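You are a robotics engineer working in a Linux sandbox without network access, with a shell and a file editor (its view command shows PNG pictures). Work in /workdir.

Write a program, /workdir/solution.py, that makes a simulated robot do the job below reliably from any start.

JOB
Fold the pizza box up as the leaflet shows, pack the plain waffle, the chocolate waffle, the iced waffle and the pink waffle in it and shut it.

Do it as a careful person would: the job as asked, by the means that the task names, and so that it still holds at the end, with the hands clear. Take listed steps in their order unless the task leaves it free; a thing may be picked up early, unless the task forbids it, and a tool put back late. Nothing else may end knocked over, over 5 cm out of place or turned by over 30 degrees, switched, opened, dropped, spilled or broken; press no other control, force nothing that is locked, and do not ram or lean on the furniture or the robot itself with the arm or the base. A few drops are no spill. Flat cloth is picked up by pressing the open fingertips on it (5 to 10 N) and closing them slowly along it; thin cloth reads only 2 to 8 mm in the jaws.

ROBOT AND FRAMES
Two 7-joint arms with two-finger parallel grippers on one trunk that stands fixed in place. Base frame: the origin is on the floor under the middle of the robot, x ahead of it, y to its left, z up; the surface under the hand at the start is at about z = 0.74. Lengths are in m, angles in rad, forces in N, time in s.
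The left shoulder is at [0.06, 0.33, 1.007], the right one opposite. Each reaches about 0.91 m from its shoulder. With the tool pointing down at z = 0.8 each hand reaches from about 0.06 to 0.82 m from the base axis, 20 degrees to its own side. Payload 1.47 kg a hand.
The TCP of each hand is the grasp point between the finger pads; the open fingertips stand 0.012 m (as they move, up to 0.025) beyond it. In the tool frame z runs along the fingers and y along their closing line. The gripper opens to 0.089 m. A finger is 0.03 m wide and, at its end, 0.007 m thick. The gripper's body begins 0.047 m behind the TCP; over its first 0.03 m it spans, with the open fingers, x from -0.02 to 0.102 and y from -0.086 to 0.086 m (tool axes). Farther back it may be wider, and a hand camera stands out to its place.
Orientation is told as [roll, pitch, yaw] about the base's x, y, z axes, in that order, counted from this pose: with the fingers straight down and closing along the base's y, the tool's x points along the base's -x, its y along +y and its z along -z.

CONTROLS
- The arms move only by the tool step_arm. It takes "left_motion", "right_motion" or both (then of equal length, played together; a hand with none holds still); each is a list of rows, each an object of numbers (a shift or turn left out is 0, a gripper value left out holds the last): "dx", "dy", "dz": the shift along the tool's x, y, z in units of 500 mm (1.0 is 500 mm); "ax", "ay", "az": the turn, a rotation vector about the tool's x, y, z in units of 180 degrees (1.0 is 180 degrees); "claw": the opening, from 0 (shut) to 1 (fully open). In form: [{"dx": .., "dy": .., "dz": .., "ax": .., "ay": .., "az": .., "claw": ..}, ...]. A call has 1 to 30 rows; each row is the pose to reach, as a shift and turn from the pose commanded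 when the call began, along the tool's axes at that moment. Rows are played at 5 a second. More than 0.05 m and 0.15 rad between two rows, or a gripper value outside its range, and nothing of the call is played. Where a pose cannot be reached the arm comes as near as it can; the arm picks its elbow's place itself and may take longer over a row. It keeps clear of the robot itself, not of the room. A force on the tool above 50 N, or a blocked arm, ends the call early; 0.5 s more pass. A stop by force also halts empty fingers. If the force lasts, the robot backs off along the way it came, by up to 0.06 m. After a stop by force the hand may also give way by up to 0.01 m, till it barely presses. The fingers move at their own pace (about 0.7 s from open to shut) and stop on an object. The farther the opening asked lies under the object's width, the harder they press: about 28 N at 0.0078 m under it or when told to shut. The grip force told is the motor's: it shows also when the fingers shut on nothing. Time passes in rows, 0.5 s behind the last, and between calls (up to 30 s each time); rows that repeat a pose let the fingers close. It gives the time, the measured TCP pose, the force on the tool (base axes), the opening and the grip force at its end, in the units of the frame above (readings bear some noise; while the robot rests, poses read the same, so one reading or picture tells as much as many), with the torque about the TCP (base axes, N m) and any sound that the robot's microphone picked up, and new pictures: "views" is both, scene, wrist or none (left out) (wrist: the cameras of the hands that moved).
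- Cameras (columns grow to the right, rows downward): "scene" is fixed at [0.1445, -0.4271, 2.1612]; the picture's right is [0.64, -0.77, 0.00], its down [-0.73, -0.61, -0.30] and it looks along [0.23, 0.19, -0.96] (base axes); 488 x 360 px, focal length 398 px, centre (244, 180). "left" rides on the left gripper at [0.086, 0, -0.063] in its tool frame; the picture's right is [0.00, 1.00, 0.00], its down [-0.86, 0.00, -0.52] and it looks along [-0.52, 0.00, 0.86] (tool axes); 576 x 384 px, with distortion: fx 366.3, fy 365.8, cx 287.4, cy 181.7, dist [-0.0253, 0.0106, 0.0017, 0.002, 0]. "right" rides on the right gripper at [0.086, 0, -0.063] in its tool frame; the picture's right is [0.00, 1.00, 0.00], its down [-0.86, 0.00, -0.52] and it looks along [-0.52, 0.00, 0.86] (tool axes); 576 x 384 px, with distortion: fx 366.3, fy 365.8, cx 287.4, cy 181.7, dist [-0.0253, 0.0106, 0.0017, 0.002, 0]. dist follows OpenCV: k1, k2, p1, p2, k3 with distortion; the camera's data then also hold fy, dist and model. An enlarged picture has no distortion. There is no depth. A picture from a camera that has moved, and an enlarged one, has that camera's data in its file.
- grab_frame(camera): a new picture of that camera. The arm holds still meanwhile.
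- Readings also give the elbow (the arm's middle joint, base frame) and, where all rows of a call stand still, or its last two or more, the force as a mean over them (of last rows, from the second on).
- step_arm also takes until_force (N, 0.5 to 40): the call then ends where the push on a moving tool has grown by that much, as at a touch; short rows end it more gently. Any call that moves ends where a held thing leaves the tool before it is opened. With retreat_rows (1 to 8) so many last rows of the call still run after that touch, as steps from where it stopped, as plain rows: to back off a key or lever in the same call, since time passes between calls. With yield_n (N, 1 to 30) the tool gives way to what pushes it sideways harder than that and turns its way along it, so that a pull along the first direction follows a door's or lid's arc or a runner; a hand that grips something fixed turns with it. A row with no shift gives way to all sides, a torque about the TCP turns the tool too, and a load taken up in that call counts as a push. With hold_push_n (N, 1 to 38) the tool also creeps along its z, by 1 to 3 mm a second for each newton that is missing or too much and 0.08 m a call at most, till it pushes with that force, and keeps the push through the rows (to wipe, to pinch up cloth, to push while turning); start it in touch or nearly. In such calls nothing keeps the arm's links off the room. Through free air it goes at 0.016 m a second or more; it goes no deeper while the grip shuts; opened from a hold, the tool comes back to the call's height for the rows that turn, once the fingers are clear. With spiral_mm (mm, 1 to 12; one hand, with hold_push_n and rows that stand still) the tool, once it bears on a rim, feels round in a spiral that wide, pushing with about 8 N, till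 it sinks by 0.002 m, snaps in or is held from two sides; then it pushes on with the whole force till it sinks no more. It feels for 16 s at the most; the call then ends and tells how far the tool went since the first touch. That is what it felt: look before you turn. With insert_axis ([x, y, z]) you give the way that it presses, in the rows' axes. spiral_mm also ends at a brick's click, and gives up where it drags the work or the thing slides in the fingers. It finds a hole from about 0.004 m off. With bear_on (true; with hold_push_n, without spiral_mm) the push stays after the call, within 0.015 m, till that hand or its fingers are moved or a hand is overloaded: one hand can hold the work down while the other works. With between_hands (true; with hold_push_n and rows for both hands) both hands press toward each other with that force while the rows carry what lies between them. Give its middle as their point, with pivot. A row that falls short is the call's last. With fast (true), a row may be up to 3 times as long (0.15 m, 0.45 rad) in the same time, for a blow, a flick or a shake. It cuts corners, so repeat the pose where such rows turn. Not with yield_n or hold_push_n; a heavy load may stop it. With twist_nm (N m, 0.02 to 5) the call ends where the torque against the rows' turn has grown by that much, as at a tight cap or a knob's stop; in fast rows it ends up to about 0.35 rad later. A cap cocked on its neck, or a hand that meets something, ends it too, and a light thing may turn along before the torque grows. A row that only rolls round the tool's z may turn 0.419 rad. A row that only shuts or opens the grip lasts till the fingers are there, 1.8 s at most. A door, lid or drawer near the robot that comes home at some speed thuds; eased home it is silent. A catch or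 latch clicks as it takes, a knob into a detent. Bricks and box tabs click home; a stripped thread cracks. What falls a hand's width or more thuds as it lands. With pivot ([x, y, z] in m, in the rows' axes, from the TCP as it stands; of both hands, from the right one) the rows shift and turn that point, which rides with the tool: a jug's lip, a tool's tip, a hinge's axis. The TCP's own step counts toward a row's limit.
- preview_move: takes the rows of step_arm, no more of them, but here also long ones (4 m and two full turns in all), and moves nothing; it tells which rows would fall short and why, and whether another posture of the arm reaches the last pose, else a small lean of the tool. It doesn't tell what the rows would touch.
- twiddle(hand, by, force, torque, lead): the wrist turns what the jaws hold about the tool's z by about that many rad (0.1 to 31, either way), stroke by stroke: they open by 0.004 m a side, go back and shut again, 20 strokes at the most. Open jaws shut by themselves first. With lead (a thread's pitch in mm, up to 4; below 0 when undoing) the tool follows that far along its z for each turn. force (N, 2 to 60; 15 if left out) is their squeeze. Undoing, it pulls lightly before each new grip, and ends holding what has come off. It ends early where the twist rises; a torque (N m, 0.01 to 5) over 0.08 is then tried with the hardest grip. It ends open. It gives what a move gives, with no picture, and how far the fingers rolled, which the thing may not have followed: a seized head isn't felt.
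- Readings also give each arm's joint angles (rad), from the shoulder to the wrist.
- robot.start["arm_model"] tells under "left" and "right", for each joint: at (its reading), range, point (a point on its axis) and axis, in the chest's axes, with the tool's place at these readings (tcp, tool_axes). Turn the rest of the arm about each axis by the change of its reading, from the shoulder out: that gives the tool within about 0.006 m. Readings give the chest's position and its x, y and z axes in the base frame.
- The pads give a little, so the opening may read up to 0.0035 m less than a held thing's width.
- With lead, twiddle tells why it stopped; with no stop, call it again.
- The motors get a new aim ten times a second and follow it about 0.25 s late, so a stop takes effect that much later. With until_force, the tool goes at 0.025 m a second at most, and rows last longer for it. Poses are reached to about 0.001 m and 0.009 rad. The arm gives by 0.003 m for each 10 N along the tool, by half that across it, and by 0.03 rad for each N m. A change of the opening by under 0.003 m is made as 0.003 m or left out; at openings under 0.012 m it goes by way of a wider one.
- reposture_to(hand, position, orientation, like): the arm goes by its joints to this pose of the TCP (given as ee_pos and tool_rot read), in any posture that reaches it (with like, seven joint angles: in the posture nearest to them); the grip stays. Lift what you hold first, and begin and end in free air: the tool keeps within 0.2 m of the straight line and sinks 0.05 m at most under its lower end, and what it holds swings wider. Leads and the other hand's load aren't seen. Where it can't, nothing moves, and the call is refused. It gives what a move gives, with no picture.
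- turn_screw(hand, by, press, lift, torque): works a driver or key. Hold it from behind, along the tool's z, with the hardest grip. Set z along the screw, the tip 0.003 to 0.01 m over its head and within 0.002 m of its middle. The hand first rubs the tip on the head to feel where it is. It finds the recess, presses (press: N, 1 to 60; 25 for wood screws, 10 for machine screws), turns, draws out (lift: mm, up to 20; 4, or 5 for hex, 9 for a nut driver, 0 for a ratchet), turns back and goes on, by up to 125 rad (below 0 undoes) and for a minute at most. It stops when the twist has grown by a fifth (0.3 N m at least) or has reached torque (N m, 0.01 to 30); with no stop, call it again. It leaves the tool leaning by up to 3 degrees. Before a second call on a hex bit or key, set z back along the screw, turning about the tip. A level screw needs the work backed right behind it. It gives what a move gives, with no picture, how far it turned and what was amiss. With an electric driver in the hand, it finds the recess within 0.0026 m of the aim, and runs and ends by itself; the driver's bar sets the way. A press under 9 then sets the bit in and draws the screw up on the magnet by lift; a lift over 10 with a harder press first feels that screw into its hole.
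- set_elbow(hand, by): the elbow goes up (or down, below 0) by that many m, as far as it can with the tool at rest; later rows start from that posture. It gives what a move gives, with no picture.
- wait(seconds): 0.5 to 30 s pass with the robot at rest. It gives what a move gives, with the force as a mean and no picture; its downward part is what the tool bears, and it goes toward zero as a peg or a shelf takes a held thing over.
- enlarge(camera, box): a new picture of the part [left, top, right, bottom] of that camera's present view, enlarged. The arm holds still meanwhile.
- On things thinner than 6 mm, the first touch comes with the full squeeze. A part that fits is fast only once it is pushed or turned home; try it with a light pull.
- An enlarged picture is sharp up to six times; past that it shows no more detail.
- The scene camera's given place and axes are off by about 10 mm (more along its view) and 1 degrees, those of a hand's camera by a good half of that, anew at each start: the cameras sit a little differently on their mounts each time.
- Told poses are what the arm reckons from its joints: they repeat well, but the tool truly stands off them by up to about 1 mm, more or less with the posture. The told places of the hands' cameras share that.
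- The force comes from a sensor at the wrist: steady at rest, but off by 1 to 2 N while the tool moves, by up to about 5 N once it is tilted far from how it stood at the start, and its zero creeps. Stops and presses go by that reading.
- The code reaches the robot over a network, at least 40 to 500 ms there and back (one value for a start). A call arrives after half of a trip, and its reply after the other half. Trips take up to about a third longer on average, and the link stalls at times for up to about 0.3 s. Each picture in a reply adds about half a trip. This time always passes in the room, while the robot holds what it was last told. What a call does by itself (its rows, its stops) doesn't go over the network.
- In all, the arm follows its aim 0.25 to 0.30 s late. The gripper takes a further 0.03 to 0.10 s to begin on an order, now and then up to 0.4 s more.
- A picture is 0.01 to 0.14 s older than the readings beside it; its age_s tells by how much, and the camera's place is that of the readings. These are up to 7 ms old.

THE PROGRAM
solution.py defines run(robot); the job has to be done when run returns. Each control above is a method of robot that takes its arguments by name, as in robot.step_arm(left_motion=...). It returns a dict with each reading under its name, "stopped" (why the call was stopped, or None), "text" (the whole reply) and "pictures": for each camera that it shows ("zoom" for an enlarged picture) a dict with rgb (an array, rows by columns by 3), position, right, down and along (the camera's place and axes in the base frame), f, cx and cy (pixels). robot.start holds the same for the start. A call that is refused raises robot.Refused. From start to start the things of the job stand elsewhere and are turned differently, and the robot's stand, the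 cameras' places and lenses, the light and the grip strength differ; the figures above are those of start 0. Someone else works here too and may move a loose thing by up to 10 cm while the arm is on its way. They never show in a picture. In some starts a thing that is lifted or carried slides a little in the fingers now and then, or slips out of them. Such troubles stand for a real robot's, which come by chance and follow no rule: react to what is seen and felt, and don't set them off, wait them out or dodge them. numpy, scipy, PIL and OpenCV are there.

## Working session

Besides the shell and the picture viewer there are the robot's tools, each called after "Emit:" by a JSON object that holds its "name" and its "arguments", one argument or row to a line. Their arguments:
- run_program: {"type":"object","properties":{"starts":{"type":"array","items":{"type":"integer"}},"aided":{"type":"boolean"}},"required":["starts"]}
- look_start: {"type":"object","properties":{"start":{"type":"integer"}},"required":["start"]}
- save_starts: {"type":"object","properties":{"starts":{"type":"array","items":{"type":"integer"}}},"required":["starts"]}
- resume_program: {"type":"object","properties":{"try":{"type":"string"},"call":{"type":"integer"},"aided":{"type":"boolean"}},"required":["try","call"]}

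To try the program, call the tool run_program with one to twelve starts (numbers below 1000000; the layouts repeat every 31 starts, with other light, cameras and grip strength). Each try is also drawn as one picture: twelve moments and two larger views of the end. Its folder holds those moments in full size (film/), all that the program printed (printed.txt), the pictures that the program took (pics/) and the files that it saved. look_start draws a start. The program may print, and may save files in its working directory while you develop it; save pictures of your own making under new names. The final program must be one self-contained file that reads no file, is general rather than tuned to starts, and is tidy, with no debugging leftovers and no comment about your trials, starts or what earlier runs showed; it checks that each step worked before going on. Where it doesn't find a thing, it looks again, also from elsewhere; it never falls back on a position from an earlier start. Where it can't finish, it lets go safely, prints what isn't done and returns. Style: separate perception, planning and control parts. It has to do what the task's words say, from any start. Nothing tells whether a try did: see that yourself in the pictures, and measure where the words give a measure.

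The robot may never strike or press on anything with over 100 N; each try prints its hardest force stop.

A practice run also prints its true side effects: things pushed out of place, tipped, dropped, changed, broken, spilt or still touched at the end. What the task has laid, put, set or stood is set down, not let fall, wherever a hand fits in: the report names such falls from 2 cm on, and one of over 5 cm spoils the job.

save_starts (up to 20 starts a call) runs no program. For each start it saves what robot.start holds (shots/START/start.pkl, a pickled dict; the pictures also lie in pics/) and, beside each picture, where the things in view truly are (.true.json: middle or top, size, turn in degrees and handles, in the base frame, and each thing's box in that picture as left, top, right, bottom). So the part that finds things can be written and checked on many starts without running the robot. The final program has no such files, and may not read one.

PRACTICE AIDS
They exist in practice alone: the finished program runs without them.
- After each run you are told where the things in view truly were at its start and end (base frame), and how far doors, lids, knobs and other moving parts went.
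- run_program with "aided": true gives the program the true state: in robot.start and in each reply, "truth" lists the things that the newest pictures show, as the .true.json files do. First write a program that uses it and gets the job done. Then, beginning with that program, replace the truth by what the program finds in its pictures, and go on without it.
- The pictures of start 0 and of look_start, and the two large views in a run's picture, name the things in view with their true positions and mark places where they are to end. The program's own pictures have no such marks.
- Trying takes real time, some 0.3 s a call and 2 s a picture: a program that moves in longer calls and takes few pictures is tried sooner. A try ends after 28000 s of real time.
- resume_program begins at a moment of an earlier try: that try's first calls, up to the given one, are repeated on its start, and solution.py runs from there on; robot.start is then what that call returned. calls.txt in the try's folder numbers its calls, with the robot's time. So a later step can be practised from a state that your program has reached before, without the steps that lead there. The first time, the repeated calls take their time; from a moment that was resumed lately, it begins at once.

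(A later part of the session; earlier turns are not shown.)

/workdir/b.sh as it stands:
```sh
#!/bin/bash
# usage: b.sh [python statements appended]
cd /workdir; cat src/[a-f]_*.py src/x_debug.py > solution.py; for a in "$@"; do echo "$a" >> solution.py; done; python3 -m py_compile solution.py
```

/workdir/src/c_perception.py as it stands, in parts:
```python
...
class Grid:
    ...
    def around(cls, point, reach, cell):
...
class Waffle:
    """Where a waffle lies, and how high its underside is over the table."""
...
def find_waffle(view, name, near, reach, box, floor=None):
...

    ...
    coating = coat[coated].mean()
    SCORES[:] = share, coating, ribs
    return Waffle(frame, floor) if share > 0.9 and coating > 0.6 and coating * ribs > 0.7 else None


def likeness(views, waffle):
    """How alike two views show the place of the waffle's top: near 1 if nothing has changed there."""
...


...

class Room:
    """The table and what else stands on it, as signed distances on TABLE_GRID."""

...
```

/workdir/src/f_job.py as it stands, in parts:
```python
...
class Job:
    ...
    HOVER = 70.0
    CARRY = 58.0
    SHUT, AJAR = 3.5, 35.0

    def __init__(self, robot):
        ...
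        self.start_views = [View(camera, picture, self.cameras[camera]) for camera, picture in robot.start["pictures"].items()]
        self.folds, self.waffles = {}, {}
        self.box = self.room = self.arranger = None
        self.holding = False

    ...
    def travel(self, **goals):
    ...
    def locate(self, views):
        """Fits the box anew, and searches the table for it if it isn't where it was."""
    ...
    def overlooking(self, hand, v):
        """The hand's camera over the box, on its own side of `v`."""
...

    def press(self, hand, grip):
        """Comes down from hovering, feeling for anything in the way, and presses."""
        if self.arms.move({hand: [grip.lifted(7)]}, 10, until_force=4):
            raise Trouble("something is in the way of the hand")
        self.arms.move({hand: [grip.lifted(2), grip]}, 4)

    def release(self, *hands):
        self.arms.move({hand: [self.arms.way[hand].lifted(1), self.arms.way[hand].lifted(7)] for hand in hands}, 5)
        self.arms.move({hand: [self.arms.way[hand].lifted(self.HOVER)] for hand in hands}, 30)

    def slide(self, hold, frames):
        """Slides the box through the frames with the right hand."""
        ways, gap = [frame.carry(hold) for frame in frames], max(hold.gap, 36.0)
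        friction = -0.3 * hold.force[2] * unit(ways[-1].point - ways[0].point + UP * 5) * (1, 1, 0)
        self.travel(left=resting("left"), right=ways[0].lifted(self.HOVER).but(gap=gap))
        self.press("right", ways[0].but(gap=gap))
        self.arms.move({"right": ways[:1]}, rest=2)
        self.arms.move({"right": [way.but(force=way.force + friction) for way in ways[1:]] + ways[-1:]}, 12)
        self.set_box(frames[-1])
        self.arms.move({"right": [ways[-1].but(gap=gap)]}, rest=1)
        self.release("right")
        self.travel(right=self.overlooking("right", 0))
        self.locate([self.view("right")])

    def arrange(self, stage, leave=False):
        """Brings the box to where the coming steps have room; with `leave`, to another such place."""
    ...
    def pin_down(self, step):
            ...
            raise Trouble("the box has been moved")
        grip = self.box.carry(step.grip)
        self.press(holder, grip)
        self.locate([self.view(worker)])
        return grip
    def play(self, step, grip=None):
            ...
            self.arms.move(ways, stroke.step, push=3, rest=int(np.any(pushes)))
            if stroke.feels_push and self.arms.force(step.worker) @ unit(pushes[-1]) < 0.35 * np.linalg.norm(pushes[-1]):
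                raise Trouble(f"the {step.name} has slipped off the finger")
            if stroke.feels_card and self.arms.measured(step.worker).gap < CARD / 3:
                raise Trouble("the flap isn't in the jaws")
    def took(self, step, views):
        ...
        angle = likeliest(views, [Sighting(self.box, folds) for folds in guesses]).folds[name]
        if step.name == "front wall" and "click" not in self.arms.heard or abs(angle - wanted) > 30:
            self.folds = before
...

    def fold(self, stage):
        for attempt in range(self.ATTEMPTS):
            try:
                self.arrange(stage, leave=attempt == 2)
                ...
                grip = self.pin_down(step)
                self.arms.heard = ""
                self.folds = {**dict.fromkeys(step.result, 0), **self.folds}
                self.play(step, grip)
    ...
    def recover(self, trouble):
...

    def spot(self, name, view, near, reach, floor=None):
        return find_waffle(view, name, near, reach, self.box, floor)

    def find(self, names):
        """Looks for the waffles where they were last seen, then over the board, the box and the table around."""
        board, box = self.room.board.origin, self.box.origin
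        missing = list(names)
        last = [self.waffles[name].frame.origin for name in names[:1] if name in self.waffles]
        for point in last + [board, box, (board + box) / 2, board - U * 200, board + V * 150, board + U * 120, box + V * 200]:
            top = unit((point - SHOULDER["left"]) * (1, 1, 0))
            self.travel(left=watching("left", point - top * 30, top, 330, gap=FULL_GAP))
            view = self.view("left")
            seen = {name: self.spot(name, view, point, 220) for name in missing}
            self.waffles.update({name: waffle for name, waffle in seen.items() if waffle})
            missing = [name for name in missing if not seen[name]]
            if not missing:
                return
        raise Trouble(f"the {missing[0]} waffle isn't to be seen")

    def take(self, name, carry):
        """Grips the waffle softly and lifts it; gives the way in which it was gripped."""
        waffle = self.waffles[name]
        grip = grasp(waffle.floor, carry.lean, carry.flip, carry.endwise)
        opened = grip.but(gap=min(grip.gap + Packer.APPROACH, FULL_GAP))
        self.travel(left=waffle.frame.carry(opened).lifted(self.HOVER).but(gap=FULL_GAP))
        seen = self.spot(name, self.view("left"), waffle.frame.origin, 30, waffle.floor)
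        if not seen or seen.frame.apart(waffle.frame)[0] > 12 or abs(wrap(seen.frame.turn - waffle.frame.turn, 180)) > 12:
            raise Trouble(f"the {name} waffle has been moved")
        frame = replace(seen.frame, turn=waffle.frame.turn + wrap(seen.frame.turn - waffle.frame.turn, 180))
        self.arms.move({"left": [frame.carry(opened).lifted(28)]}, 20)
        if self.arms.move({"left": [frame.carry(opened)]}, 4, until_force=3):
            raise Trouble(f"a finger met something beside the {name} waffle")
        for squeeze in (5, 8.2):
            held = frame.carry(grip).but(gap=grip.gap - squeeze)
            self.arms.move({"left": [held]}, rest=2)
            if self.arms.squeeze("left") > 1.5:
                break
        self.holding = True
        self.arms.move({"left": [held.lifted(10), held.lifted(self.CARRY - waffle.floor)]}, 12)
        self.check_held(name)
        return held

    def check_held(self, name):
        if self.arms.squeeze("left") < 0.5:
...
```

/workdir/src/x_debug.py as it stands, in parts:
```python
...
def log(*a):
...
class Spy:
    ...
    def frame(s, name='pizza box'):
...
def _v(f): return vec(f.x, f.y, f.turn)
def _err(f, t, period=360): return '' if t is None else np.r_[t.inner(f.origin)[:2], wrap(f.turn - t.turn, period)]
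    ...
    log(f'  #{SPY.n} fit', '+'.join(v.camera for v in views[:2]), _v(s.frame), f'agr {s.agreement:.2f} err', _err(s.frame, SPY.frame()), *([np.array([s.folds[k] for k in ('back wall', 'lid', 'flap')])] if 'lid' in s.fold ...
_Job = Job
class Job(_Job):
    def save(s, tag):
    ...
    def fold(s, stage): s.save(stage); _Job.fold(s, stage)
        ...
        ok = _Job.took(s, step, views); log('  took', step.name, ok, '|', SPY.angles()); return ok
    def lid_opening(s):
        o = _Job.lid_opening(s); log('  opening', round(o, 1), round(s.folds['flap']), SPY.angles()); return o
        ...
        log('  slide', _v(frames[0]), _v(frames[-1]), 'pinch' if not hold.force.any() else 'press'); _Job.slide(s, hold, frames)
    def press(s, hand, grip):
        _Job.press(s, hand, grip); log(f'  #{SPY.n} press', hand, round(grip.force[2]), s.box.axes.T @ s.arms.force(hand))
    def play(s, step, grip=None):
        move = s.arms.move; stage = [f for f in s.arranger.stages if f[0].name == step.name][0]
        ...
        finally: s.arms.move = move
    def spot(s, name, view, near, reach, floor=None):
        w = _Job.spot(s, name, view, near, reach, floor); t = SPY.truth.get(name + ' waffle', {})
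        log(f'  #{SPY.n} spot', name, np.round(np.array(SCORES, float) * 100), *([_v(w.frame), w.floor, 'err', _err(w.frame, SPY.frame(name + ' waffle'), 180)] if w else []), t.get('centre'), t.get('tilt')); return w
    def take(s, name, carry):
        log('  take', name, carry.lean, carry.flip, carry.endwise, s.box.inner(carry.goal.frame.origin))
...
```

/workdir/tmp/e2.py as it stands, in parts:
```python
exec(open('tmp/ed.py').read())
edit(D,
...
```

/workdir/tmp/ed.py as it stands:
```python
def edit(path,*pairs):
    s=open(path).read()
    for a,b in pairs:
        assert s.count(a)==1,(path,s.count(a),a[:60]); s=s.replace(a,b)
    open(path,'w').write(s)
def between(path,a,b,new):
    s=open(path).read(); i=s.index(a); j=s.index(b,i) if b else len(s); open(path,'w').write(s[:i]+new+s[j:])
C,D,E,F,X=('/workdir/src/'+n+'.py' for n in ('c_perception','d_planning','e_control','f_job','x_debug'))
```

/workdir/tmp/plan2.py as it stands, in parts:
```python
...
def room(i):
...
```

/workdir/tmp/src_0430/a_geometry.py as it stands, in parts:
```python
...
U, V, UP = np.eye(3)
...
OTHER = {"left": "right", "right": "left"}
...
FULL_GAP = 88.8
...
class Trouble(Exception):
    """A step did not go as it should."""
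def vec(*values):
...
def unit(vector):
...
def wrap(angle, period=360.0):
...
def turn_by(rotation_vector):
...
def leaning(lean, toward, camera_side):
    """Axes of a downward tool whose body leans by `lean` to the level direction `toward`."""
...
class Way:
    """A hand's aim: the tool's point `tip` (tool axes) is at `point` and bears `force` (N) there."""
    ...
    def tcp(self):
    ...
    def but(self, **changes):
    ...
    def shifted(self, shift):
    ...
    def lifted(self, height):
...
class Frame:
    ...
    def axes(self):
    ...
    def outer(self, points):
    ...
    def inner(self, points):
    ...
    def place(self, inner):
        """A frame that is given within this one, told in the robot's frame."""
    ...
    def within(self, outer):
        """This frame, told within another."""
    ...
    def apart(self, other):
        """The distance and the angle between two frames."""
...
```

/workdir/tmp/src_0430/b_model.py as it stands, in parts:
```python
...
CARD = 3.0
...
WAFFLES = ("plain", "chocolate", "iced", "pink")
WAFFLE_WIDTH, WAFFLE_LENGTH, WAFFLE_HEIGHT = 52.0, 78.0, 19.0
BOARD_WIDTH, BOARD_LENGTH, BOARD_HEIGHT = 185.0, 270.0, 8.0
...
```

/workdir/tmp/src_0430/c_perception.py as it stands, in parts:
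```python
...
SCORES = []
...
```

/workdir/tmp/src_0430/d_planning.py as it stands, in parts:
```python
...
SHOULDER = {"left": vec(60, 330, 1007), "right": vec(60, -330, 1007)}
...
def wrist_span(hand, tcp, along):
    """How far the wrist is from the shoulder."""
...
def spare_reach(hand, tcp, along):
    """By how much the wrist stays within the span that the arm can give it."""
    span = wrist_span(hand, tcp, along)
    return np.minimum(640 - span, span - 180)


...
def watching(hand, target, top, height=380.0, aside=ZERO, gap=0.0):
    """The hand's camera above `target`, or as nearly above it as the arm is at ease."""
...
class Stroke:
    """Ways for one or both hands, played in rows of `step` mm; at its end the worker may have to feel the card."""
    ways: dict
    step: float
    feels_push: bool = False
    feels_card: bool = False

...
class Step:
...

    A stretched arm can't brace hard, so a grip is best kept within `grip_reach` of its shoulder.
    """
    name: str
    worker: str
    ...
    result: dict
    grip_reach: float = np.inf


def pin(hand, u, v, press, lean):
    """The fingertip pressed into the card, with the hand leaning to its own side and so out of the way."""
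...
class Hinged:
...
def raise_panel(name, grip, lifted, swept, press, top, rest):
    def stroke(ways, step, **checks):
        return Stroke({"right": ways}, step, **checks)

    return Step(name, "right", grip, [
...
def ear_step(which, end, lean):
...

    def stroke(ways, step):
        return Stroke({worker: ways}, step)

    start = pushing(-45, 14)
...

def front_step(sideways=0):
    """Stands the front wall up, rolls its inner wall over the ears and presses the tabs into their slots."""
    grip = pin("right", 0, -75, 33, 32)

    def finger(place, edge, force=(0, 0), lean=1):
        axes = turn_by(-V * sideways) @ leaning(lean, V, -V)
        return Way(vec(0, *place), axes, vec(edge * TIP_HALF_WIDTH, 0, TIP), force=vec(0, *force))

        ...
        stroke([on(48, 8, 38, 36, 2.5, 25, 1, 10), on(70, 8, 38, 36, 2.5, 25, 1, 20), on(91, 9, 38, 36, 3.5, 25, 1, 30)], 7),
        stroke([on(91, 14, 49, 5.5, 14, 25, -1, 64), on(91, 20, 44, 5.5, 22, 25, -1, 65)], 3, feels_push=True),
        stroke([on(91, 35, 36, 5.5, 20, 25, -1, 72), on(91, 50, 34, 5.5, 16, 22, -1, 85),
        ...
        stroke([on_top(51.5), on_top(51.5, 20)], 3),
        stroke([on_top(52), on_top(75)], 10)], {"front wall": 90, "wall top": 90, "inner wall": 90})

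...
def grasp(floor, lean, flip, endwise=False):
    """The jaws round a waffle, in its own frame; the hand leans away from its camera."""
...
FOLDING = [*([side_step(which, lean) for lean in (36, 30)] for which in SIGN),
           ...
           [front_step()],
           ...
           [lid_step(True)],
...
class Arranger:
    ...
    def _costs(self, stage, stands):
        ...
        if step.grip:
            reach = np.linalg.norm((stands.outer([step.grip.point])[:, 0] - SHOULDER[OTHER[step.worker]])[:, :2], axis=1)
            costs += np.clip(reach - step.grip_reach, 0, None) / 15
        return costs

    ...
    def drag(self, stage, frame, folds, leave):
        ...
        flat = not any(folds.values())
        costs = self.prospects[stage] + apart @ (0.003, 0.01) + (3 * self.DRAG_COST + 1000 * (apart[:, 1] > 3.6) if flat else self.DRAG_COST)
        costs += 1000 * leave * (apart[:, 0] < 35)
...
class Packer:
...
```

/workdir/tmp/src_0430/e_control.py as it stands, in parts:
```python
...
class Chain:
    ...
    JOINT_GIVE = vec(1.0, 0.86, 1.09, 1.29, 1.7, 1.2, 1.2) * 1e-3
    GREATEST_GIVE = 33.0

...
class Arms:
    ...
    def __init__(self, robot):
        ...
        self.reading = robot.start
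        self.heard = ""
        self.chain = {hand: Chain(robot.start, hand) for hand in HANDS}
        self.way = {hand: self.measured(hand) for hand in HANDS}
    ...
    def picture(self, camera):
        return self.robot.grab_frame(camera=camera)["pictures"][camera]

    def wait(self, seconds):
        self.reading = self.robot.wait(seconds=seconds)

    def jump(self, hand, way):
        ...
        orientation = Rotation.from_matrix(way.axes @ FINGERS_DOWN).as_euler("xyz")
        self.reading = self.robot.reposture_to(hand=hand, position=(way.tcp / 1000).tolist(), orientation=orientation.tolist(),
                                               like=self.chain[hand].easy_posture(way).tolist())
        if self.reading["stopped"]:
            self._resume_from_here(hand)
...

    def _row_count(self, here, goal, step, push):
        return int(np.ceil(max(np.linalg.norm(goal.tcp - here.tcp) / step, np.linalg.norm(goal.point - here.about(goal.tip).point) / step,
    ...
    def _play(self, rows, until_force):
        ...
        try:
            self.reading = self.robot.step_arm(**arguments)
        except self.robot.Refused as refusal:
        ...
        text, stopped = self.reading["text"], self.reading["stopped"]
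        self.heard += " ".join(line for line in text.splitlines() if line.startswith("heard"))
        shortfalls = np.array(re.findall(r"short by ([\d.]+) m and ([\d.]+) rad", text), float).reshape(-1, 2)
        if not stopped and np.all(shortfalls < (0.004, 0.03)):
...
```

```bash
cd /workdir && cp -r src tmp/src_0520 && cat > tmp/e3.py <<'EOF'
exec(open('tmp/ed.py').read())
# control
edit(E,("GREATEST_GIVE = 33.0","GREATEST_GIVE = 32.5"),
('''        self.heard = ""
''','''        self.clicks = 0
'''),
('''        return self.robot.grab_frame(camera=camera)["pictures"][camera]

    def wait(self, seconds):
        self.reading = self.robot.wait(seconds=seconds)
''','''        return self._listen(self.robot.grab_frame(camera=camera))["pictures"][camera]
'''),
('''        self.reading = self.robot.reposture_to(hand=hand, position=(way.tcp / 1000).tolist(), orientation=orientation.tolist(),
                                               like=self.chain[hand].easy_posture(way).tolist())
''','''        self.reading = self._listen(self.robot.reposture_to(hand=hand, position=(way.tcp / 1000).tolist(), orientation=orientation.tolist(),
                                                            like=self.chain[hand].easy_posture(way).tolist()))
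'''),
("self.reading = self.robot.step_arm(**arguments)","self.reading = self._listen(self.robot.step_arm(**arguments))"),
('''        self.heard += " ".join(line for line in text.splitlines() if line.startswith("heard"))
''',''),
('''    def _row_count(self''','''    def press(self, hand, grip):
        """Comes down from hovering, feeling for anything in the way, and presses.

        A first, lighter press shows where the card is and how far the arm gives; the result is the grip corrected for both.
        """
        if self.move({hand: [grip.lifted(7)]}, 10, until_force=4):
            raise Trouble("something is in the way of the hand")
        if grip.force.any():
            idle, trial = self.force(hand), grip.but(force=0.55 * grip.force)
            self.move({hand: [grip.lifted(2), trial]}, 4, rest=2)
            felt, aimed, borne = (self.force(hand) - idle)[2], self.sent[hand][0][2], self.measured(hand).tcp[2]
            if felt < 0.4 * trial.force[2]:
                raise Trouble("there is nothing under the hand")
            softness = (borne - aimed) / felt / ((grip.tcp[2] - aimed) / trial.force[2])
            grip = grip.shifted(UP * np.clip(borne - grip.tcp[2], -3, 3)).but(force=grip.force * np.clip(softness, 0.5, 1.15))
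        self.move({hand: [grip]}, 4)
        return grip

    def _listen(self, reply):
        self.clicks += sum(line.count("click") for line in reply["text"].splitlines() if line.startswith("heard"))
        return reply

    def _row_count(self'''))
# planning
edit(D,('''    """By how much the wrist stays within the span that the arm can give it."""
    span = wrist_span(hand, tcp, along)
    return np.minimum(640 - span, span - 180)
''','''    """By how much the wrist stays within the span that the arm can give it, and out of the other arm's way."""
    span = wrist_span(hand, tcp, along)
    across = np.linalg.norm((tcp - 247 * along - SHOULDER[OTHER[hand]])[..., :2], axis=-1)
    return np.minimum.reduce([640 - span, span - 180, across - 310])
'''),
('''    feels_push: bool = False
''',''),
(", 3, feels_push=True),",", 3),"),
('''at its end the worker may have to feel the card."""''','''at its end the jaws may have to hold the card."""'''),
('''    def stroke(ways, step, **checks):
        return Stroke({"right": ways}, step, **checks)
''','''    def stroke(ways, step):
        return Stroke({"right": ways}, step)
'''),
('''    def stroke(ways, step, **checks):
        return Stroke({"left": ways}, step, **checks)
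''','''    def stroke(ways, step):
        return Stroke({"left": ways}, step)
'''),
('''def front_step(sideways=0):''','''def front_step():'''),
('''        axes = turn_by(-V * sideways) @ leaning(lean, V, -V)
        return Way(vec(0, *place), axes, vec(''','''        return Way(vec(0, *place), leaning(lean, V, -V), vec('''),
('''pin("right", 0, -75, 33, 32)''','''pin("right", 0, -70, 31, 36)'''),
('''            reach = np.linalg.norm((stands.outer([step.grip.point])[:, 0] - SHOULDER[OTHER[step.worker]])[:, :2], axis=1)
            costs += np.clip(reach - step.grip_reach, 0, None) / 15
''','''            holder, place = OTHER[step.worker], stands.outer([step.grip.tcp])[:, 0]
            reach = np.linalg.norm((place - SHOULDER[holder])[:, :2], axis=1)
            span = wrist_span(holder, place, step.grip.axes[:, 2] @ stands.axes)
            costs += np.clip(reach - step.grip_reach, 0, None) / 10 + np.clip(240 - span, 0, None) / 25
'''),
("(3 * self.DRAG_COST + 1000","(2 * self.DRAG_COST + 1000"),
("    A stretched arm can't brace hard, so a grip is best kept within `grip_reach` of its shoulder.\n",
 "    A stretched arm can't brace hard, so a grip is best kept within `grip_reach` of its shoulder.\n    A step that latches is done only when so many `clicks` have been heard.\n"),
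('''    grip_reach: float = np.inf
''','''    grip_reach: float = np.inf
    clicks: int = 0
'''),
('''"wall top": 90, "inner wall": 90})''','''"wall top": 90, "inner wall": 90}, clicks=2)'''))
# perception
between(C,"def likeness(","class Room:","")
edit(C,("    SCORES[:] = share, coating, ribs\n",""),("share > 0.9 and","share > 0.85 and"))
# job
between(F,"    def press(self, hand, grip):","    def release(","")
edit(F,('self.press("right", ways[0].but(gap=gap))','self.arms.press("right", ways[0].but(gap=gap))'),
('''        grip = self.box.carry(step.grip)
        self.press(holder, grip)
''','''        grip = self.arms.press(holder, self.box.carry(step.grip))
'''),
('''            if stroke.feels_push and self.arms.force(step.worker) @ unit(pushes[-1]) < 0.35 * np.linalg.norm(pushes[-1]):
                raise Trouble(f"the {step.name} has slipped off the finger")
''',''),
('''step.name == "front wall" and "click" not in self.arms.heard or abs''','''self.arms.clicks < step.clicks or abs'''),
('''    def fold(self, stage):
''','''    def fold(self, stage):
        self.arms.clicks = 0
'''),
('''                self.arms.heard = ""
''',''),
("CARRY = 58.0","CARRY = 70.0"),
("SHUT, AJAR = 3.5, 35.0","SHUT, AJAR = 5.0, 35.0"),
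("        self.folds, self.waffles = {}, {}\n","        self.folds, self.waffles, self.packed = {}, {}, set()\n"))
between(F,"    def spot(self","    def lid_opening",'''    def find(self, names):
        """Looks for the waffles where the first was last seen, then over the board, the box and the table around."""
        board, box = self.room.board.origin, self.box.origin
        missing = list(names)
        last = [self.waffles[name].frame.origin for name in names[:1] if name in self.waffles]
        for point in last + [board, box, (board + box) / 2, board - U * 200, board + V * 150, board + U * 120, box + V * 200]:
            top = unit((point - SHOULDER["left"]) * (1, 1, 0))
            self.travel(left=watching("left", point - top * 30, top, 330, gap=FULL_GAP))
            view = self.view("left")
            seen = {name: find_waffle(view, name, point, 220, self.box) for name in missing}
            self.waffles.update({name: waffle for name, waffle in seen.items() if waffle})
            missing = [name for name in missing if not seen[name]]
            if not missing:
                return
        raise Trouble(f"the {missing[0]} waffle isn't to be seen")

    def lies_as_thought(self, name, lean, flip, endwise):
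        """Hovers over the waffle, notes exactly where it lies and tells whether it was thought to lie there."""
        waffle = self.waffles[name]
        self.travel(left=waffle.frame.carry(grasp(waffle.floor, lean, flip, endwise)).lifted(self.HOVER).but(gap=FULL_GAP))
        seen = find_waffle(self.view("left"), name, waffle.frame.origin, 30, self.box, waffle.floor)
        turn = seen and wrap(seen.frame.turn - waffle.frame.turn, 180)
        as_thought = seen and seen.frame.apart(waffle.frame)[0] < 11 and abs(turn) < 12
        if not seen or not as_thought and waffle.floor != CARD:
            raise Trouble(f"the {name} waffle isn't where it was")
        self.waffles[name] = replace(waffle, frame=replace(seen.frame, turn=waffle.frame.turn + turn))
        return as_thought

    def take(self, name, carry):
        """Grips the waffle softly and lifts it; gives the way in which it was gripped."""
        waffle = self.waffles[name]
        grip = waffle.frame.carry(grasp(waffle.floor, carry.lean, carry.flip, carry.endwise))
        opened = grip.but(gap=min(grip.gap + Packer.APPROACH, FULL_GAP))
        self.arms.move({"left": [opened.lifted(24)]}, 20)
        if self.arms.move({"left": [opened]}, 2, until_force=3):
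            rise = self.arms.way["left"].tcp[2] - grip.tcp[2]
            if rise > BOARD_HEIGHT:
                raise Trouble(f"a finger met something beside the {name} waffle")
            grip = grip.lifted(rise + 1.5)
        for squeeze in (5, 8.2):
            held = grip.but(gap=grip.gap - squeeze)
            self.arms.move({"left": [held]}, rest=2)
            if self.arms.squeeze("left") > 1.5:
                break
        self.holding = True
        self.arms.move({"left": [held.lifted(10), held.lifted(self.CARRY - waffle.floor)]}, 12)
        self.check_held(name)
        return held

    def check_held(self, name):
        if self.arms.squeeze("left") < 0.5:
            self.holding = False
            raise Trouble(f"the {name} waffle isn't in the fingers")

    def bring(self, name, carry, gap):
        """Carries the waffle over its goal, which follows the box; gives that goal and the way that sets it down there."""
        goal = carry.goal
        slot = goal.frame.within(self.box)
        for _ in range(self.ATTEMPTS):
            way = goal.frame.carry(grasp(goal.floor, carry.lean, -1, carry.endwise)).but(gap=gap)
            self.arms.travel({"left": way.lifted(self.CARRY - goal.floor)}, 0)
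            self.check_held(name)
            if self.locate([self.view("right")]) < 6 or goal.floor != CARD:
                return goal, way
            goal = Waffle(self.box.place(slot), CARD)
        raise Trouble("the box doesn't stand still")

    def set_down(self, name, way, width):
        """Lowers the waffle till it is borne and lets it go; tells whether it came down all the way."""
        touched = self.arms.move({"left": [way.lifted(-1)]}, 3, until_force=2.5)
        self.check_held(name)
        if touched and self.arms.way["left"].tcp[2] > way.tcp[2] + WAFFLE_HEIGHT - 2:
            self.arms.move({"left": [way.lifted(self.CARRY)]}, 10)
            return False
        opened = self.arms.way["left"].but(gap=min(width + Packer.RELEASE, FULL_GAP))
        self.arms.move({"left": [opened]}, rest=2)
        self.holding = False
        self.arms.move({"left": [opened.lifted(25), opened.lifted(self.HOVER)]}, 10)
        return True

    def carry_over(self, name, carry):
        """Takes the waffle to the carry's goal, or back to where it was if something is in the way there."""
        width = WAFFLE_LENGTH if carry.endwise else WAFFLE_WIDTH
        held = self.take(name, carry)
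        goal, way = self.bring(name, carry, held.gap)
        if not self.set_down(name, way, width):
            self.arms.travel({"left": held.lifted(self.CARRY)}, 0)
            self.set_down(name, held, width)
            raise Trouble(f"the {name} waffle met something on its way down")
        self.waffles[name] = goal

    def pack_next(self, waiting, turn):
        """Packs the first of the waiting waffles, or brings it to where it can be taken better."""
        name = waiting[0]
        self.arrange(len(FOLDING))
        self.travel(right=self.overlooking("right", -110))
        packer = Packer(self.room, self.box, self.waffles)
        carry = packer.plan(waiting, turn)[1] or packer.relay(name)
        if self.lies_as_thought(name, carry.lean, carry.flip, carry.endwise):
            self.carry_over(name, carry)
            if self.lies_as_thought(name, carry.lean, -1, carry.endwise) and carry.goal.floor == CARD:
                self.packed.add(name)

    def pack(self):
        self.arrange(len(FOLDING))
        self.travel(right=self.overlooking("right", -110))
        self.locate([self.view("right")])
        self.find(WAFFLES)
        turn = min((0, 90), key=lambda turn: Packer(self.room, self.box, self.waffles).plan(WAFFLES, turn)[0])
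        for _ in range(self.ATTEMPTS * len(WAFFLES)):
            waiting = [name for name in WAFFLES if name not in self.packed]
            if not waiting:
                return
            try:
                self.pack_next(waiting, turn)
            except Trouble as trouble:
                self.recover(trouble)
                self.find(waiting)
        raise Trouble("not all the waffles are packed")

''')
# debug
between(X,"    def press(s, hand, grip):","    def play(","")
between(X,"    def spot(s, name","    def take(","")
edit(X,("_Job = Job\n",'''_fw = find_waffle
def find_waffle(view, name, near, reach, box, floor=None):
    w = _fw(view, name, near, reach, box, floor); t = SPY.truth.get(name + ' waffle', {})
    log(f'  #{SPY.n} spot', name, *([_v(w.frame), w.floor, 'in box', box.inner(w.frame.origin)[:2], 'err', _err(w.frame, SPY.frame(name + ' waffle'), 180)] if w else []), t.get('centre'), t.get('tilt')); return w
_press = Arms.press
def _p(s, hand, grip):
    g = _press(s, hand, grip)
    if grip.force.any(): log(f'  #{SPY.n} press', hand, round(grip.force[2]), '->', round(g.force[2], 1), 'dz', round(g.point[2] - grip.point[2], 1), s.force(hand))
    return g
Arms.press = _p
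_Job = Job
'''))
EOF
python3 tmp/e3.py && ./b.sh && grep -n "wait(" src/[a-f]_*.py; (python3 tmp/plan2.py $(seq 0 2 30) > tmp/p_a.txt 2>&1 & python3 tmp/plan2.py $(seq 1 2 29) > tmp/p_b.txt 2>&1; wait); sort -n tmp/p_a.txt tmp/p_b.txt | cut -c1-200
```

```text
0 3s ->(505,-220,-25) 16 ->(409,-160,-7) 17 16 17 19 ->(425,-60,21) 17 20 20 20 20 ->(409,-60,14) 16 20 20 20 | [5.5, 0.0] 0s
1 3s ->(509,-340,14) 8 ->(445,-280,-28) 13 22 ->(429,-280,21) 15 33 21 ->(381,-80,28) 17 17 17 24 ->(381,-80,7) 19 19 19 19 | [5.5, 0.0] 0s
2 3s 20 ->(481,-120,0) 16 45 22 28 18 43 25' 21 ->(497,-40,7) 40 ->(513,-80,-28) 23 17 47 19 | [5.5, 0.0] 0s
3 3s ->(549,-280,20) 20 20 ->(565,-260,21) 17 ->(517,-240,35) 13 13 13 13 ->(501,-120,21) 12'' 12 12' ->(501,-160,-14) 11' 13 13'' 6' | [5.5, 0.7] 0s
4 3s ->(537,-220,-15) 15 ->(425,-140,-14) 29 29 23 21 ->(473,-60,7) 30 19 30 30 16 ->(425,-60,7) 20 29 29 19 | [5.5, 0.0] 0s
5 3s ->(557,-220,-5) 29 17 29 ->(557,-60,-7) 18' 29 29 29 28' 16 27 29 16 19 29' | [44.9, 42.8] 0s 38L 20W 20L 0W
6 3s ->(533,-300,-3) 29 45 20 ->(501,-260,28) 13' 9 13 13 ->(501,-160,0) 8''' 8 8' 8'' ->(517,-180,-28) 24 24''''' 2' | [7.3, 1.7] 0s
7 3s 50 ->(489,-40,0) 20 45 45 33 45 45 45 45 3 35 45 45 45 | [5.5, 0.0] 0s
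8 3s ->(561,-160,-7) 24 ->(465,-200,-7) 28 28 25' 32 ->(513,-40,0) 16 15 16 16 16 ->(433,-40,0) 16 16 16 16 | [5.5, 0.0] 0s
9 3s 17 ->(513,-60,0) 7 29 22 29 29 29 28 29 25 29 29 29 22 | [84.2, 80.0] 0s 45L 20L 45L 20L
10 3s ->(517,-140,3) 29 29 29 29' 22 29 29 ->(517,-40,0) 29 29 29 29 29 29 10 | [5.5, 0.0] 0s
11 3s 17 ->(505,-160,14) 44 35 15 51 57 55 ->(473,-40,14) 29 29 29 16 29 29 19 | [5.5, 0.0] 0s
12 3s 19 ->(469,-120,-7) 29 29 16 16 ->(469,0,14) 29 29 29 29 29 13' 29 29 17 | [5.5, 0.0] 0s
13 3s 12 ->(517,-140,14) 29 29 16 29 29 29 ->(517,-40,0) 29 29 29 29 29 29 29 | [44.2, 40.0] 0s 30L 0W 20L 0W
14 3s 20 ->(517,-220,14) 16 12 24' 19 70 46 ->(469,-120,14) 19' 19 19 19 19 19 15' | [5.5, 0.0] 0s
15 3s ->(533,-180,4) 44 28 45 12' 16 45 45 ->(517,-40,0) 24 24 24 24 24 24 ->(517,-20,-21) -4 | [5.5, 0.0] 0s
16 3s 60 ->(469,-40,14) 12 24 24 29 29 29 29 29 29 29 29 29 29 | [5.5, 1.3] 0s
17 3s ->(461,-160,-21) 1 ->(381,-160,-21) 16 ->(317,-40,14) 18 29 ->(381,20,7) 16 16 16 16 16 ->(349,80,28) 20 ->(365,60,0) 17 17 17 17 | [5.5, 0.0] 0s
18 3s ->(525,-220,-14) 23 32 32 ->(509,-220,14) 29' 22 29 29 ->(509,-100,0) 23' 24 21 24 24 24 ->(493,-100,14) 12' | [5.5, 0.0] 0s
19 3s ->(537,-240,-13) 17 20 21 ->(521,-220,14) 16' 24 29 29 ->(505,-40,7) 13 13 13 13 13 13 13 | [5.8, 3.0] 0s
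20 3s ->(525,-240,2) 24 ->(445,-160,0) 15 20 15 29 ->(445,-60,14) 24 23 31 31 21 ->(445,-60,7) 16 22 22 22 | [5.5, 0.7] 0s
21 3s 38 37 65 63' 33 41 65 ->(533,-20,0) 44 20 45 62 20 61 10 | [5.5, 0.0] 0s
22 3s 1 ->(469,-40,14) 26 29 29 29 29 29 29 29 29 4' 29 29 29 | [5.5, 0.0] 0s
23 3s 16 12 ->(501,-160,21) 16 33 24 33 ->(437,-60,14) 40 40 40 13 28 40 40 10 | [5.5, 0.0] 0s
24 3s 12 ->(437,-20,14) 28 28 28 22 37 45 45 45 15 16' 45 45 35 | [5.5, 0.0] 0s
25 3s 9 ->(525,-140,21) 20 29 28 29 29 29 ->(525,-40,0) 29 29 29 29 29 29 10 | [5.5, 0.0] 0s
26 3s ->(553,-260,16) 18 ->(505,-260,-7) 16 30 ->(473,-260,7) 16' 15 14 29 ->(489,-120,-14) 16 16 ->(521,-120,-7) 3 6 ->(521,-160,-28) 26 19''' 14' | [5.6, 1.3] 0s
27 3s ->(505,-280,7) 5 ->(441,-280,-28) 10 18 ->(425,-280,21) 18 32 18 ->(345,-120,35) 13 13 13 13 ->(489,-200,-21) 1'' 33 ->(441,-160,-21) 24 10 | [5.5, 0.0] 0s
28 3s ->(549,-260,0) 46 15 41 ->(517,-240,35) 16 16 29 29 ->(517,-80,0) 16' 16 16 16 16 16 16' | [5.5, 1.3] 0s
29 3s 23 ->(521,-160,21) 15 21 20 29 29 29 ->(537,-60,-7) 12 12 12 12 12 12 12 | [5.7, 5.7] 0s
30 3s ->(485,-140,1) 10 4 16 14' 8 17 27 ->(501,-40,0) 16 16 15 ->(469,-40,0) 19 19 19 19 | [5.5, 0.2] 0s
```

Emit:
{"name": "run_program", "arguments": {
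  "starts": [1024,1026,1029,1030,1036,1038,1040,1044,1045,1049,1050,1053],
  "aided": true
}}

```text
start 1024: the program ran to its end; ended at 949 s after 383 calls; force stops 0; side effects: none; picture: runs/076_start1024/film.png
truly, at the start (base frame, m): pizza box middle [0.472, -0.236, 0.741], turned -166.0 degrees; plain waffle middle [0.605, 0.126, 0.757], turned 36.0 degrees; pizza box inside top [0.472, -0.237, 0.743], turned -166.0 degrees; chocolate waffle middle [0.531, 0.078, 0.757], turned 31.0 degrees; iced waffle middle [0.537, 0.23, 0.757], turned 29.0 degrees; pink waffle middle [0.463, 0.182, 0.757], turned 35.0 degrees; pizza box front wall middle [0.441, -0.108, 0.741], turned to -0.0 degrees (shut 90.0, open 0.0); pizza box wall top middle [0.434, -0.082, 0.741], turned to 0.0 degrees (shut 90.0, open 0.0); pizza box right side middle [0.35, -0.265, 0.741], turned to 0.0 degrees (shut 90.0, open 0.0); pizza box right front ear middle [0.318, -0.137, 0.741], turned to -0.0 degrees (shut 90.0, open 0.0); pizza box inner wall middle [0.428, -0.056, 0.741], turned to 0.0 degrees (shut 90.0, open 0.0); pizza box left side middle [0.594, -0.206, 0.741], turned to 0.0 degrees (shut 90.0, open 0.0); pizza box left front ear middle [0.562, -0.077, 0.741], turned to -0.0 degrees (shut 90.0, open 0.0); waffle board middle [0.534, 0.154, 0.744], turned 33.0 degrees; pizza box back wall middle [0.503, -0.363, 0.741], turned to -0.0 degrees (shut 90.0, open 0.0); pizza box right back ear middle [0.381, -0.392, 0.741], turned to 0.0 degrees (shut 90.0, open 0.0)
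truly, at the end (base frame, m): pizza box middle [0.367, -0.077, 0.741], turned -173.0 degrees; pizza box inside top [0.367, -0.079, 0.743], turned -173.0 degrees; pizza box back wall middle [0.381, -0.184, 0.766], turned to 87.4 degrees (shut 90.0, open 0.0); pizza box leaflet middle [0.783, -0.3, 0.873], turned -79.0 degrees
truly, parts that move: pizza box front wall turns from 90 (shut) to 0 (open) degrees: -0 at the start, -0 to 91.1 on the way, 89.4 at the end; pizza box wall top turns from 90 (shut) to 0 (open) degrees: 0 at the start, 0 to 96.6 on the way, 86.7 at the end; pizza box right side turns from 90 (shut) to 0 (open) degrees: 0 at the start, 0 to 161.6 on the way, 90.2 at the end; pizza box right front ear turns from 90 (shut) to 0 (open) degrees: -0 at the start, -78.9 to 162.9 on the way, 89.6 at the end; pizza box inner wall turns from 90 (shut) to 0 (open) degrees: 0 at the start, 0 to 107.8 on the way, 92.5 at the end; pizza box left side turns from 90 (shut) to 0 (open) degrees: 0 at the start, 0 to 161.5 on the way, 89.9 at the end; pizza box left front ear turns from 90 (shut) to 0 (open) degrees: -0 at the start, -78.9 to 166.9 on the way, 89.6 at the end; pizza box back wall turns from 90 (shut) to 0 (open) degrees: -0 at the start, -0 to 90.5 on the way, 87.4 at the end

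start 1026: the program ran to its end; ended at 352 s after 158 calls; force stops 0; side effects: none; picture: runs/076_start1026/film.png
truly, at the start (base frame, m): pizza box middle [0.636, -0.312, 0.741], turned -160.0 degrees; plain waffle middle [0.696, 0.089, 0.757], turned 39.0 degrees; pizza box inside top [0.637, -0.314, 0.743], turned -160.0 degrees; chocolate waffle middle [0.625, 0.037, 0.757], turned 34.0 degrees; iced waffle middle [0.623, 0.19, 0.757], turned 32.0 degrees; pink waffle middle [0.552, 0.139, 0.757], turned 38.0 degrees; pizza box right front ear middle [0.473, -0.23, 0.741], turned to -0.0 degrees (shut 90.0, open 0.0); waffle board middle [0.624, 0.114, 0.744], turned 36.0 degrees; pizza box right side middle [0.518, -0.355, 0.741], turned to 0.0 degrees (shut 90.0, open 0.0); pizza box wall top middle [0.583, -0.163, 0.741], turned to 0.0 degrees (shut 90.0, open 0.0); pizza box front wall middle [0.592, -0.189, 0.741], turned to -0.0 degrees (shut 90.0, open 0.0); pizza box inner wall middle [0.573, -0.138, 0.741], turned to 0.0 degrees (shut 90.0, open 0.0); pizza box right back ear middle [0.563, -0.477, 0.741], turned to 0.0 degrees (shut 90.0, open 0.0)
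truly, at the end (base frame, m): pizza box middle [0.504, -0.201, 0.742], turned -145.0 degrees; plain waffle middle [0.696, 0.089, 0.757], turned 39.0 degrees; pizza box inside top [0.505, -0.202, 0.743], turned -145.0 degrees; chocolate waffle middle [0.625, 0.037, 0.757], turned 34.0 degrees; iced waffle middle [0.623, 0.19, 0.757], turned 32.0 degrees; pink waffle middle [0.552, 0.139, 0.757], turned 38.0 degrees; pizza box right back ear middle [0.477, -0.371, 0.765], turned to -38.9 degrees (shut 90.0, open 0.0); pizza box right lid wing middle [0.557, -0.48, 0.742], turned to 0.0 degrees (shut 90.0, open 0.0); pizza box right side middle [0.419, -0.26, 0.766], turned to 87.1 degrees (shut 90.0, open 0.0); pizza box back wall middle [0.579, -0.308, 0.742], turned to -0.0 degrees (shut 90.0, open 0.0); pizza box lid middle [0.651, -0.411, 0.741], turned to 0.0 degrees (shut 90.0, open 0.0); pizza box right front ear middle [0.383, -0.157, 0.767], turned to 85.2 degrees (shut 90.0, open 0.0); pizza box left back ear middle [0.673, -0.234, 0.765], turned to -39.5 degrees (shut 90.0, open 0.0); pizza box lid flap middle [0.72, -0.51, 0.742], turned to 0.0 degrees (shut 90.0, open 0.0)
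truly, parts that move: pizza box right front ear turns from 90 (shut) to 0 (open) degrees: -0 at the start, -78.9 to 164.9 on the way, 85.2 at the end; pizza box right side turns from 90 (shut) to 0 (open) degrees: 0 at the start, 0 to 161.6 on the way, 87.1 at the end; pizza box wall top turns from 90 (shut) to 0 (open) degrees: 0 at the start, 0 to 0 on the way, 0 at the end; pizza box front wall turns from 90 (shut) to 0 (open) degrees: -0 at the start, -0 to 0.1 on the way, 0 at the end; pizza box inner wall turns from 90 (shut) to 0 (open) degrees: 0 at the start, 0 to 0 on the way, 0 at the end; pizza box right back ear turns from 90 (shut) to 0 (open) degrees: 0 at the start, -78.9 to 0.1 on the way, -38.9 at the end; pizza box right lid wing turns from 90 (shut) to 0 (open) degrees: 0 at the start, 0 to 0 on the way, 0 at the end; pizza box back wall turns from 90 (shut) to 0 (open) degrees: -0 at the start, -0.2 to -0 on the way, -0 at the end
trying again: a move fell short: out of reach
trying again: a move fell short: out of reach
trying again: a move fell short: out of reach
trying again: a move fell short: out of reach
trying again: a move fell short: out of reach
not done: the far front ear won't fold

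start 1029: the program ran to its end; ended at 1012 s after 457 calls; force stops 0; side effects: none; picture: runs/076_start1029/film.png
truly, at the start (base frame, m): pizza box middle [0.655, -0.243, 0.741], turned 177.0 degrees; plain waffle middle [0.582, 0.041, 0.757], turned -55.0 degrees; pizza box inside top [0.654, -0.245, 0.743], turned 177.0 degrees; chocolate waffle middle [0.535, 0.115, 0.757], turned -60.0 degrees; iced waffle middle [0.688, 0.107, 0.757], turned -62.0 degrees; pink waffle middle [0.641, 0.182, 0.757], turned -56.0 degrees; pizza box right side middle [0.529, -0.236, 0.741], turned to 0.0 degrees (shut 90.0, open 0.0); waffle board middle [0.611, 0.111, 0.744], turned -58.0 degrees; pizza box right front ear middle [0.537, -0.103, 0.741], turned to -0.0 degrees (shut 90.0, open 0.0); pizza box right back ear middle [0.522, -0.366, 0.741], turned to 0.0 degrees (shut 90.0, open 0.0); pizza box front wall middle [0.662, -0.112, 0.741], turned to -0.0 degrees (shut 90.0, open 0.0); pizza box wall top middle [0.664, -0.085, 0.741], turned to 0.0 degrees (shut 90.0, open 0.0); pizza box inner wall middle [0.665, -0.058, 0.741], turned to 0.0 degrees (shut 90.0, open 0.0); pizza box back wall middle [0.647, -0.373, 0.741], turned to -0.0 degrees (shut 90.0, open 0.0); pizza box right lid wing middle [0.524, -0.495, 0.741], turned to 0.0 degrees (shut 90.0, open 0.0)
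truly, at the end (base frame, m): pizza box middle [0.51, -0.156, 0.741], turned 166.0 degrees; plain waffle middle [0.561, -0.136, 0.752], turned -104.0 degrees; pizza box inside top [0.509, -0.158, 0.743], turned 166.0 degrees; chocolate waffle middle [0.457, -0.183, 0.752], turned -104.0 degrees; iced waffle middle [0.566, -0.211, 0.775], turned -104.0 degrees; pink waffle middle [0.641, 0.182, 0.757], turned -56.0 degrees; pizza box lid flap middle [0.428, -0.473, 0.887], turned to 47.6 degrees (shut 90.0, open 0.0); pizza box left lid wing middle [0.542, -0.402, 0.833], turned to 103.4 degrees (shut 90.0, open 0.0); pizza box lid middle [0.451, -0.385, 0.816], turned to 3.5 degrees (shut 90.0, open 0.0); pizza box right lid wing middle [0.36, -0.355, 0.834], turned to 95.1 degrees (shut 90.0, open 0.0); pizza box back wall middle [0.478, -0.28, 0.753], turned to 27.5 degrees (shut 90.0, open 0.0); pizza box left back ear middle [0.556, -0.276, 0.765], turned to 88.6 degrees (shut 90.0, open 0.0); pizza box right back ear middle [0.412, -0.239, 0.765], turned to 87.5 degrees (shut 90.0, open 0.0); pizza box left side middle [0.608, -0.182, 0.766], turned to 90.2 degrees (shut 90.0, open 0.0)
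truly, parts that move: pizza box right side turns from 90 (shut) to 0 (open) degrees: 0 at the start, 0 to 161.9 on the way, 90.2 at the end; pizza box right front ear turns from 90 (shut) to 0 (open) degrees: -0 at the start, -78.9 to 164.1 on the way, 89.6 at the end; pizza box right back ear turns from 90 (shut) to 0 (open) degrees: 0 at the start, -78.9 to 169.7 on the way, 87.5 at the end; pizza box front wall turns from 90 (shut) to 0 (open) degrees: -0 at the start, -0 to 90.9 on the way, 89.4 at the end; pizza box wall top turns from 90 (shut) to 0 (open) degrees: 0 at the start, 0 to 97.2 on the way, 86.6 at the end; pizza box inner wall turns from 90 (shut) to 0 (open) degrees: 0 at the start, 0 to 107.8 on the way, 92.5 at the end; pizza box back wall turns from 90 (shut) to 0 (open) degrees: -0 at the start, -0 to 85.3 on the way, 27.5 at the end; pizza box right lid wing turns from 90 (shut) to 0 (open) degrees: 0 at the start, -0.1 to 172 on the way, 95.1 at the end
trying again: the iced waffle isn't where it was
not done: the iced waffle isn't to be seen

start 1030: the program ran to its end; ended at 899 s after 407 calls; force stops 0; side effects: none; picture: runs/076_start1030/film.png
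truly, at the start (base frame, m): pizza box middle [0.562, -0.055, 0.741], turned 168.0 degrees; plain waffle middle [0.658, 0.388, 0.757], turned 79.0 degrees; pizza box inside top [0.561, -0.057, 0.743], turned 168.0 degrees; chocolate waffle middle [0.638, 0.303, 0.757], turned 74.0 degrees; iced waffle middle [0.537, 0.418, 0.757], turned 72.0 degrees; pink waffle middle [0.516, 0.332, 0.757], turned 78.0 degrees; pizza box right side middle [0.439, -0.028, 0.741], turned to 0.0 degrees (shut 90.0, open 0.0); pizza box right back ear middle [0.411, -0.156, 0.741], turned to 0.0 degrees (shut 90.0, open 0.0); pizza box back wall middle [0.534, -0.183, 0.741], turned to -0.0 degrees (shut 90.0, open 0.0); pizza box right front ear middle [0.468, 0.101, 0.741], turned to -0.0 degrees (shut 90.0, open 0.0); pizza box front wall middle [0.59, 0.072, 0.741], turned to -0.0 degrees (shut 90.0, open 0.0); pizza box wall top middle [0.596, 0.099, 0.741], turned to 0.0 degrees (shut 90.0, open 0.0); pizza box left side middle [0.684, -0.082, 0.741], turned to 0.0 degrees (shut 90.0, open 0.0); pizza box right lid wing middle [0.393, -0.284, 0.741], turned to 0.0 degrees (shut 90.0, open 0.0); waffle board middle [0.587, 0.36, 0.744], turned 76.0 degrees; pizza box inner wall middle [0.602, 0.125, 0.741], turned to 0.0 degrees (shut 90.0, open 0.0)
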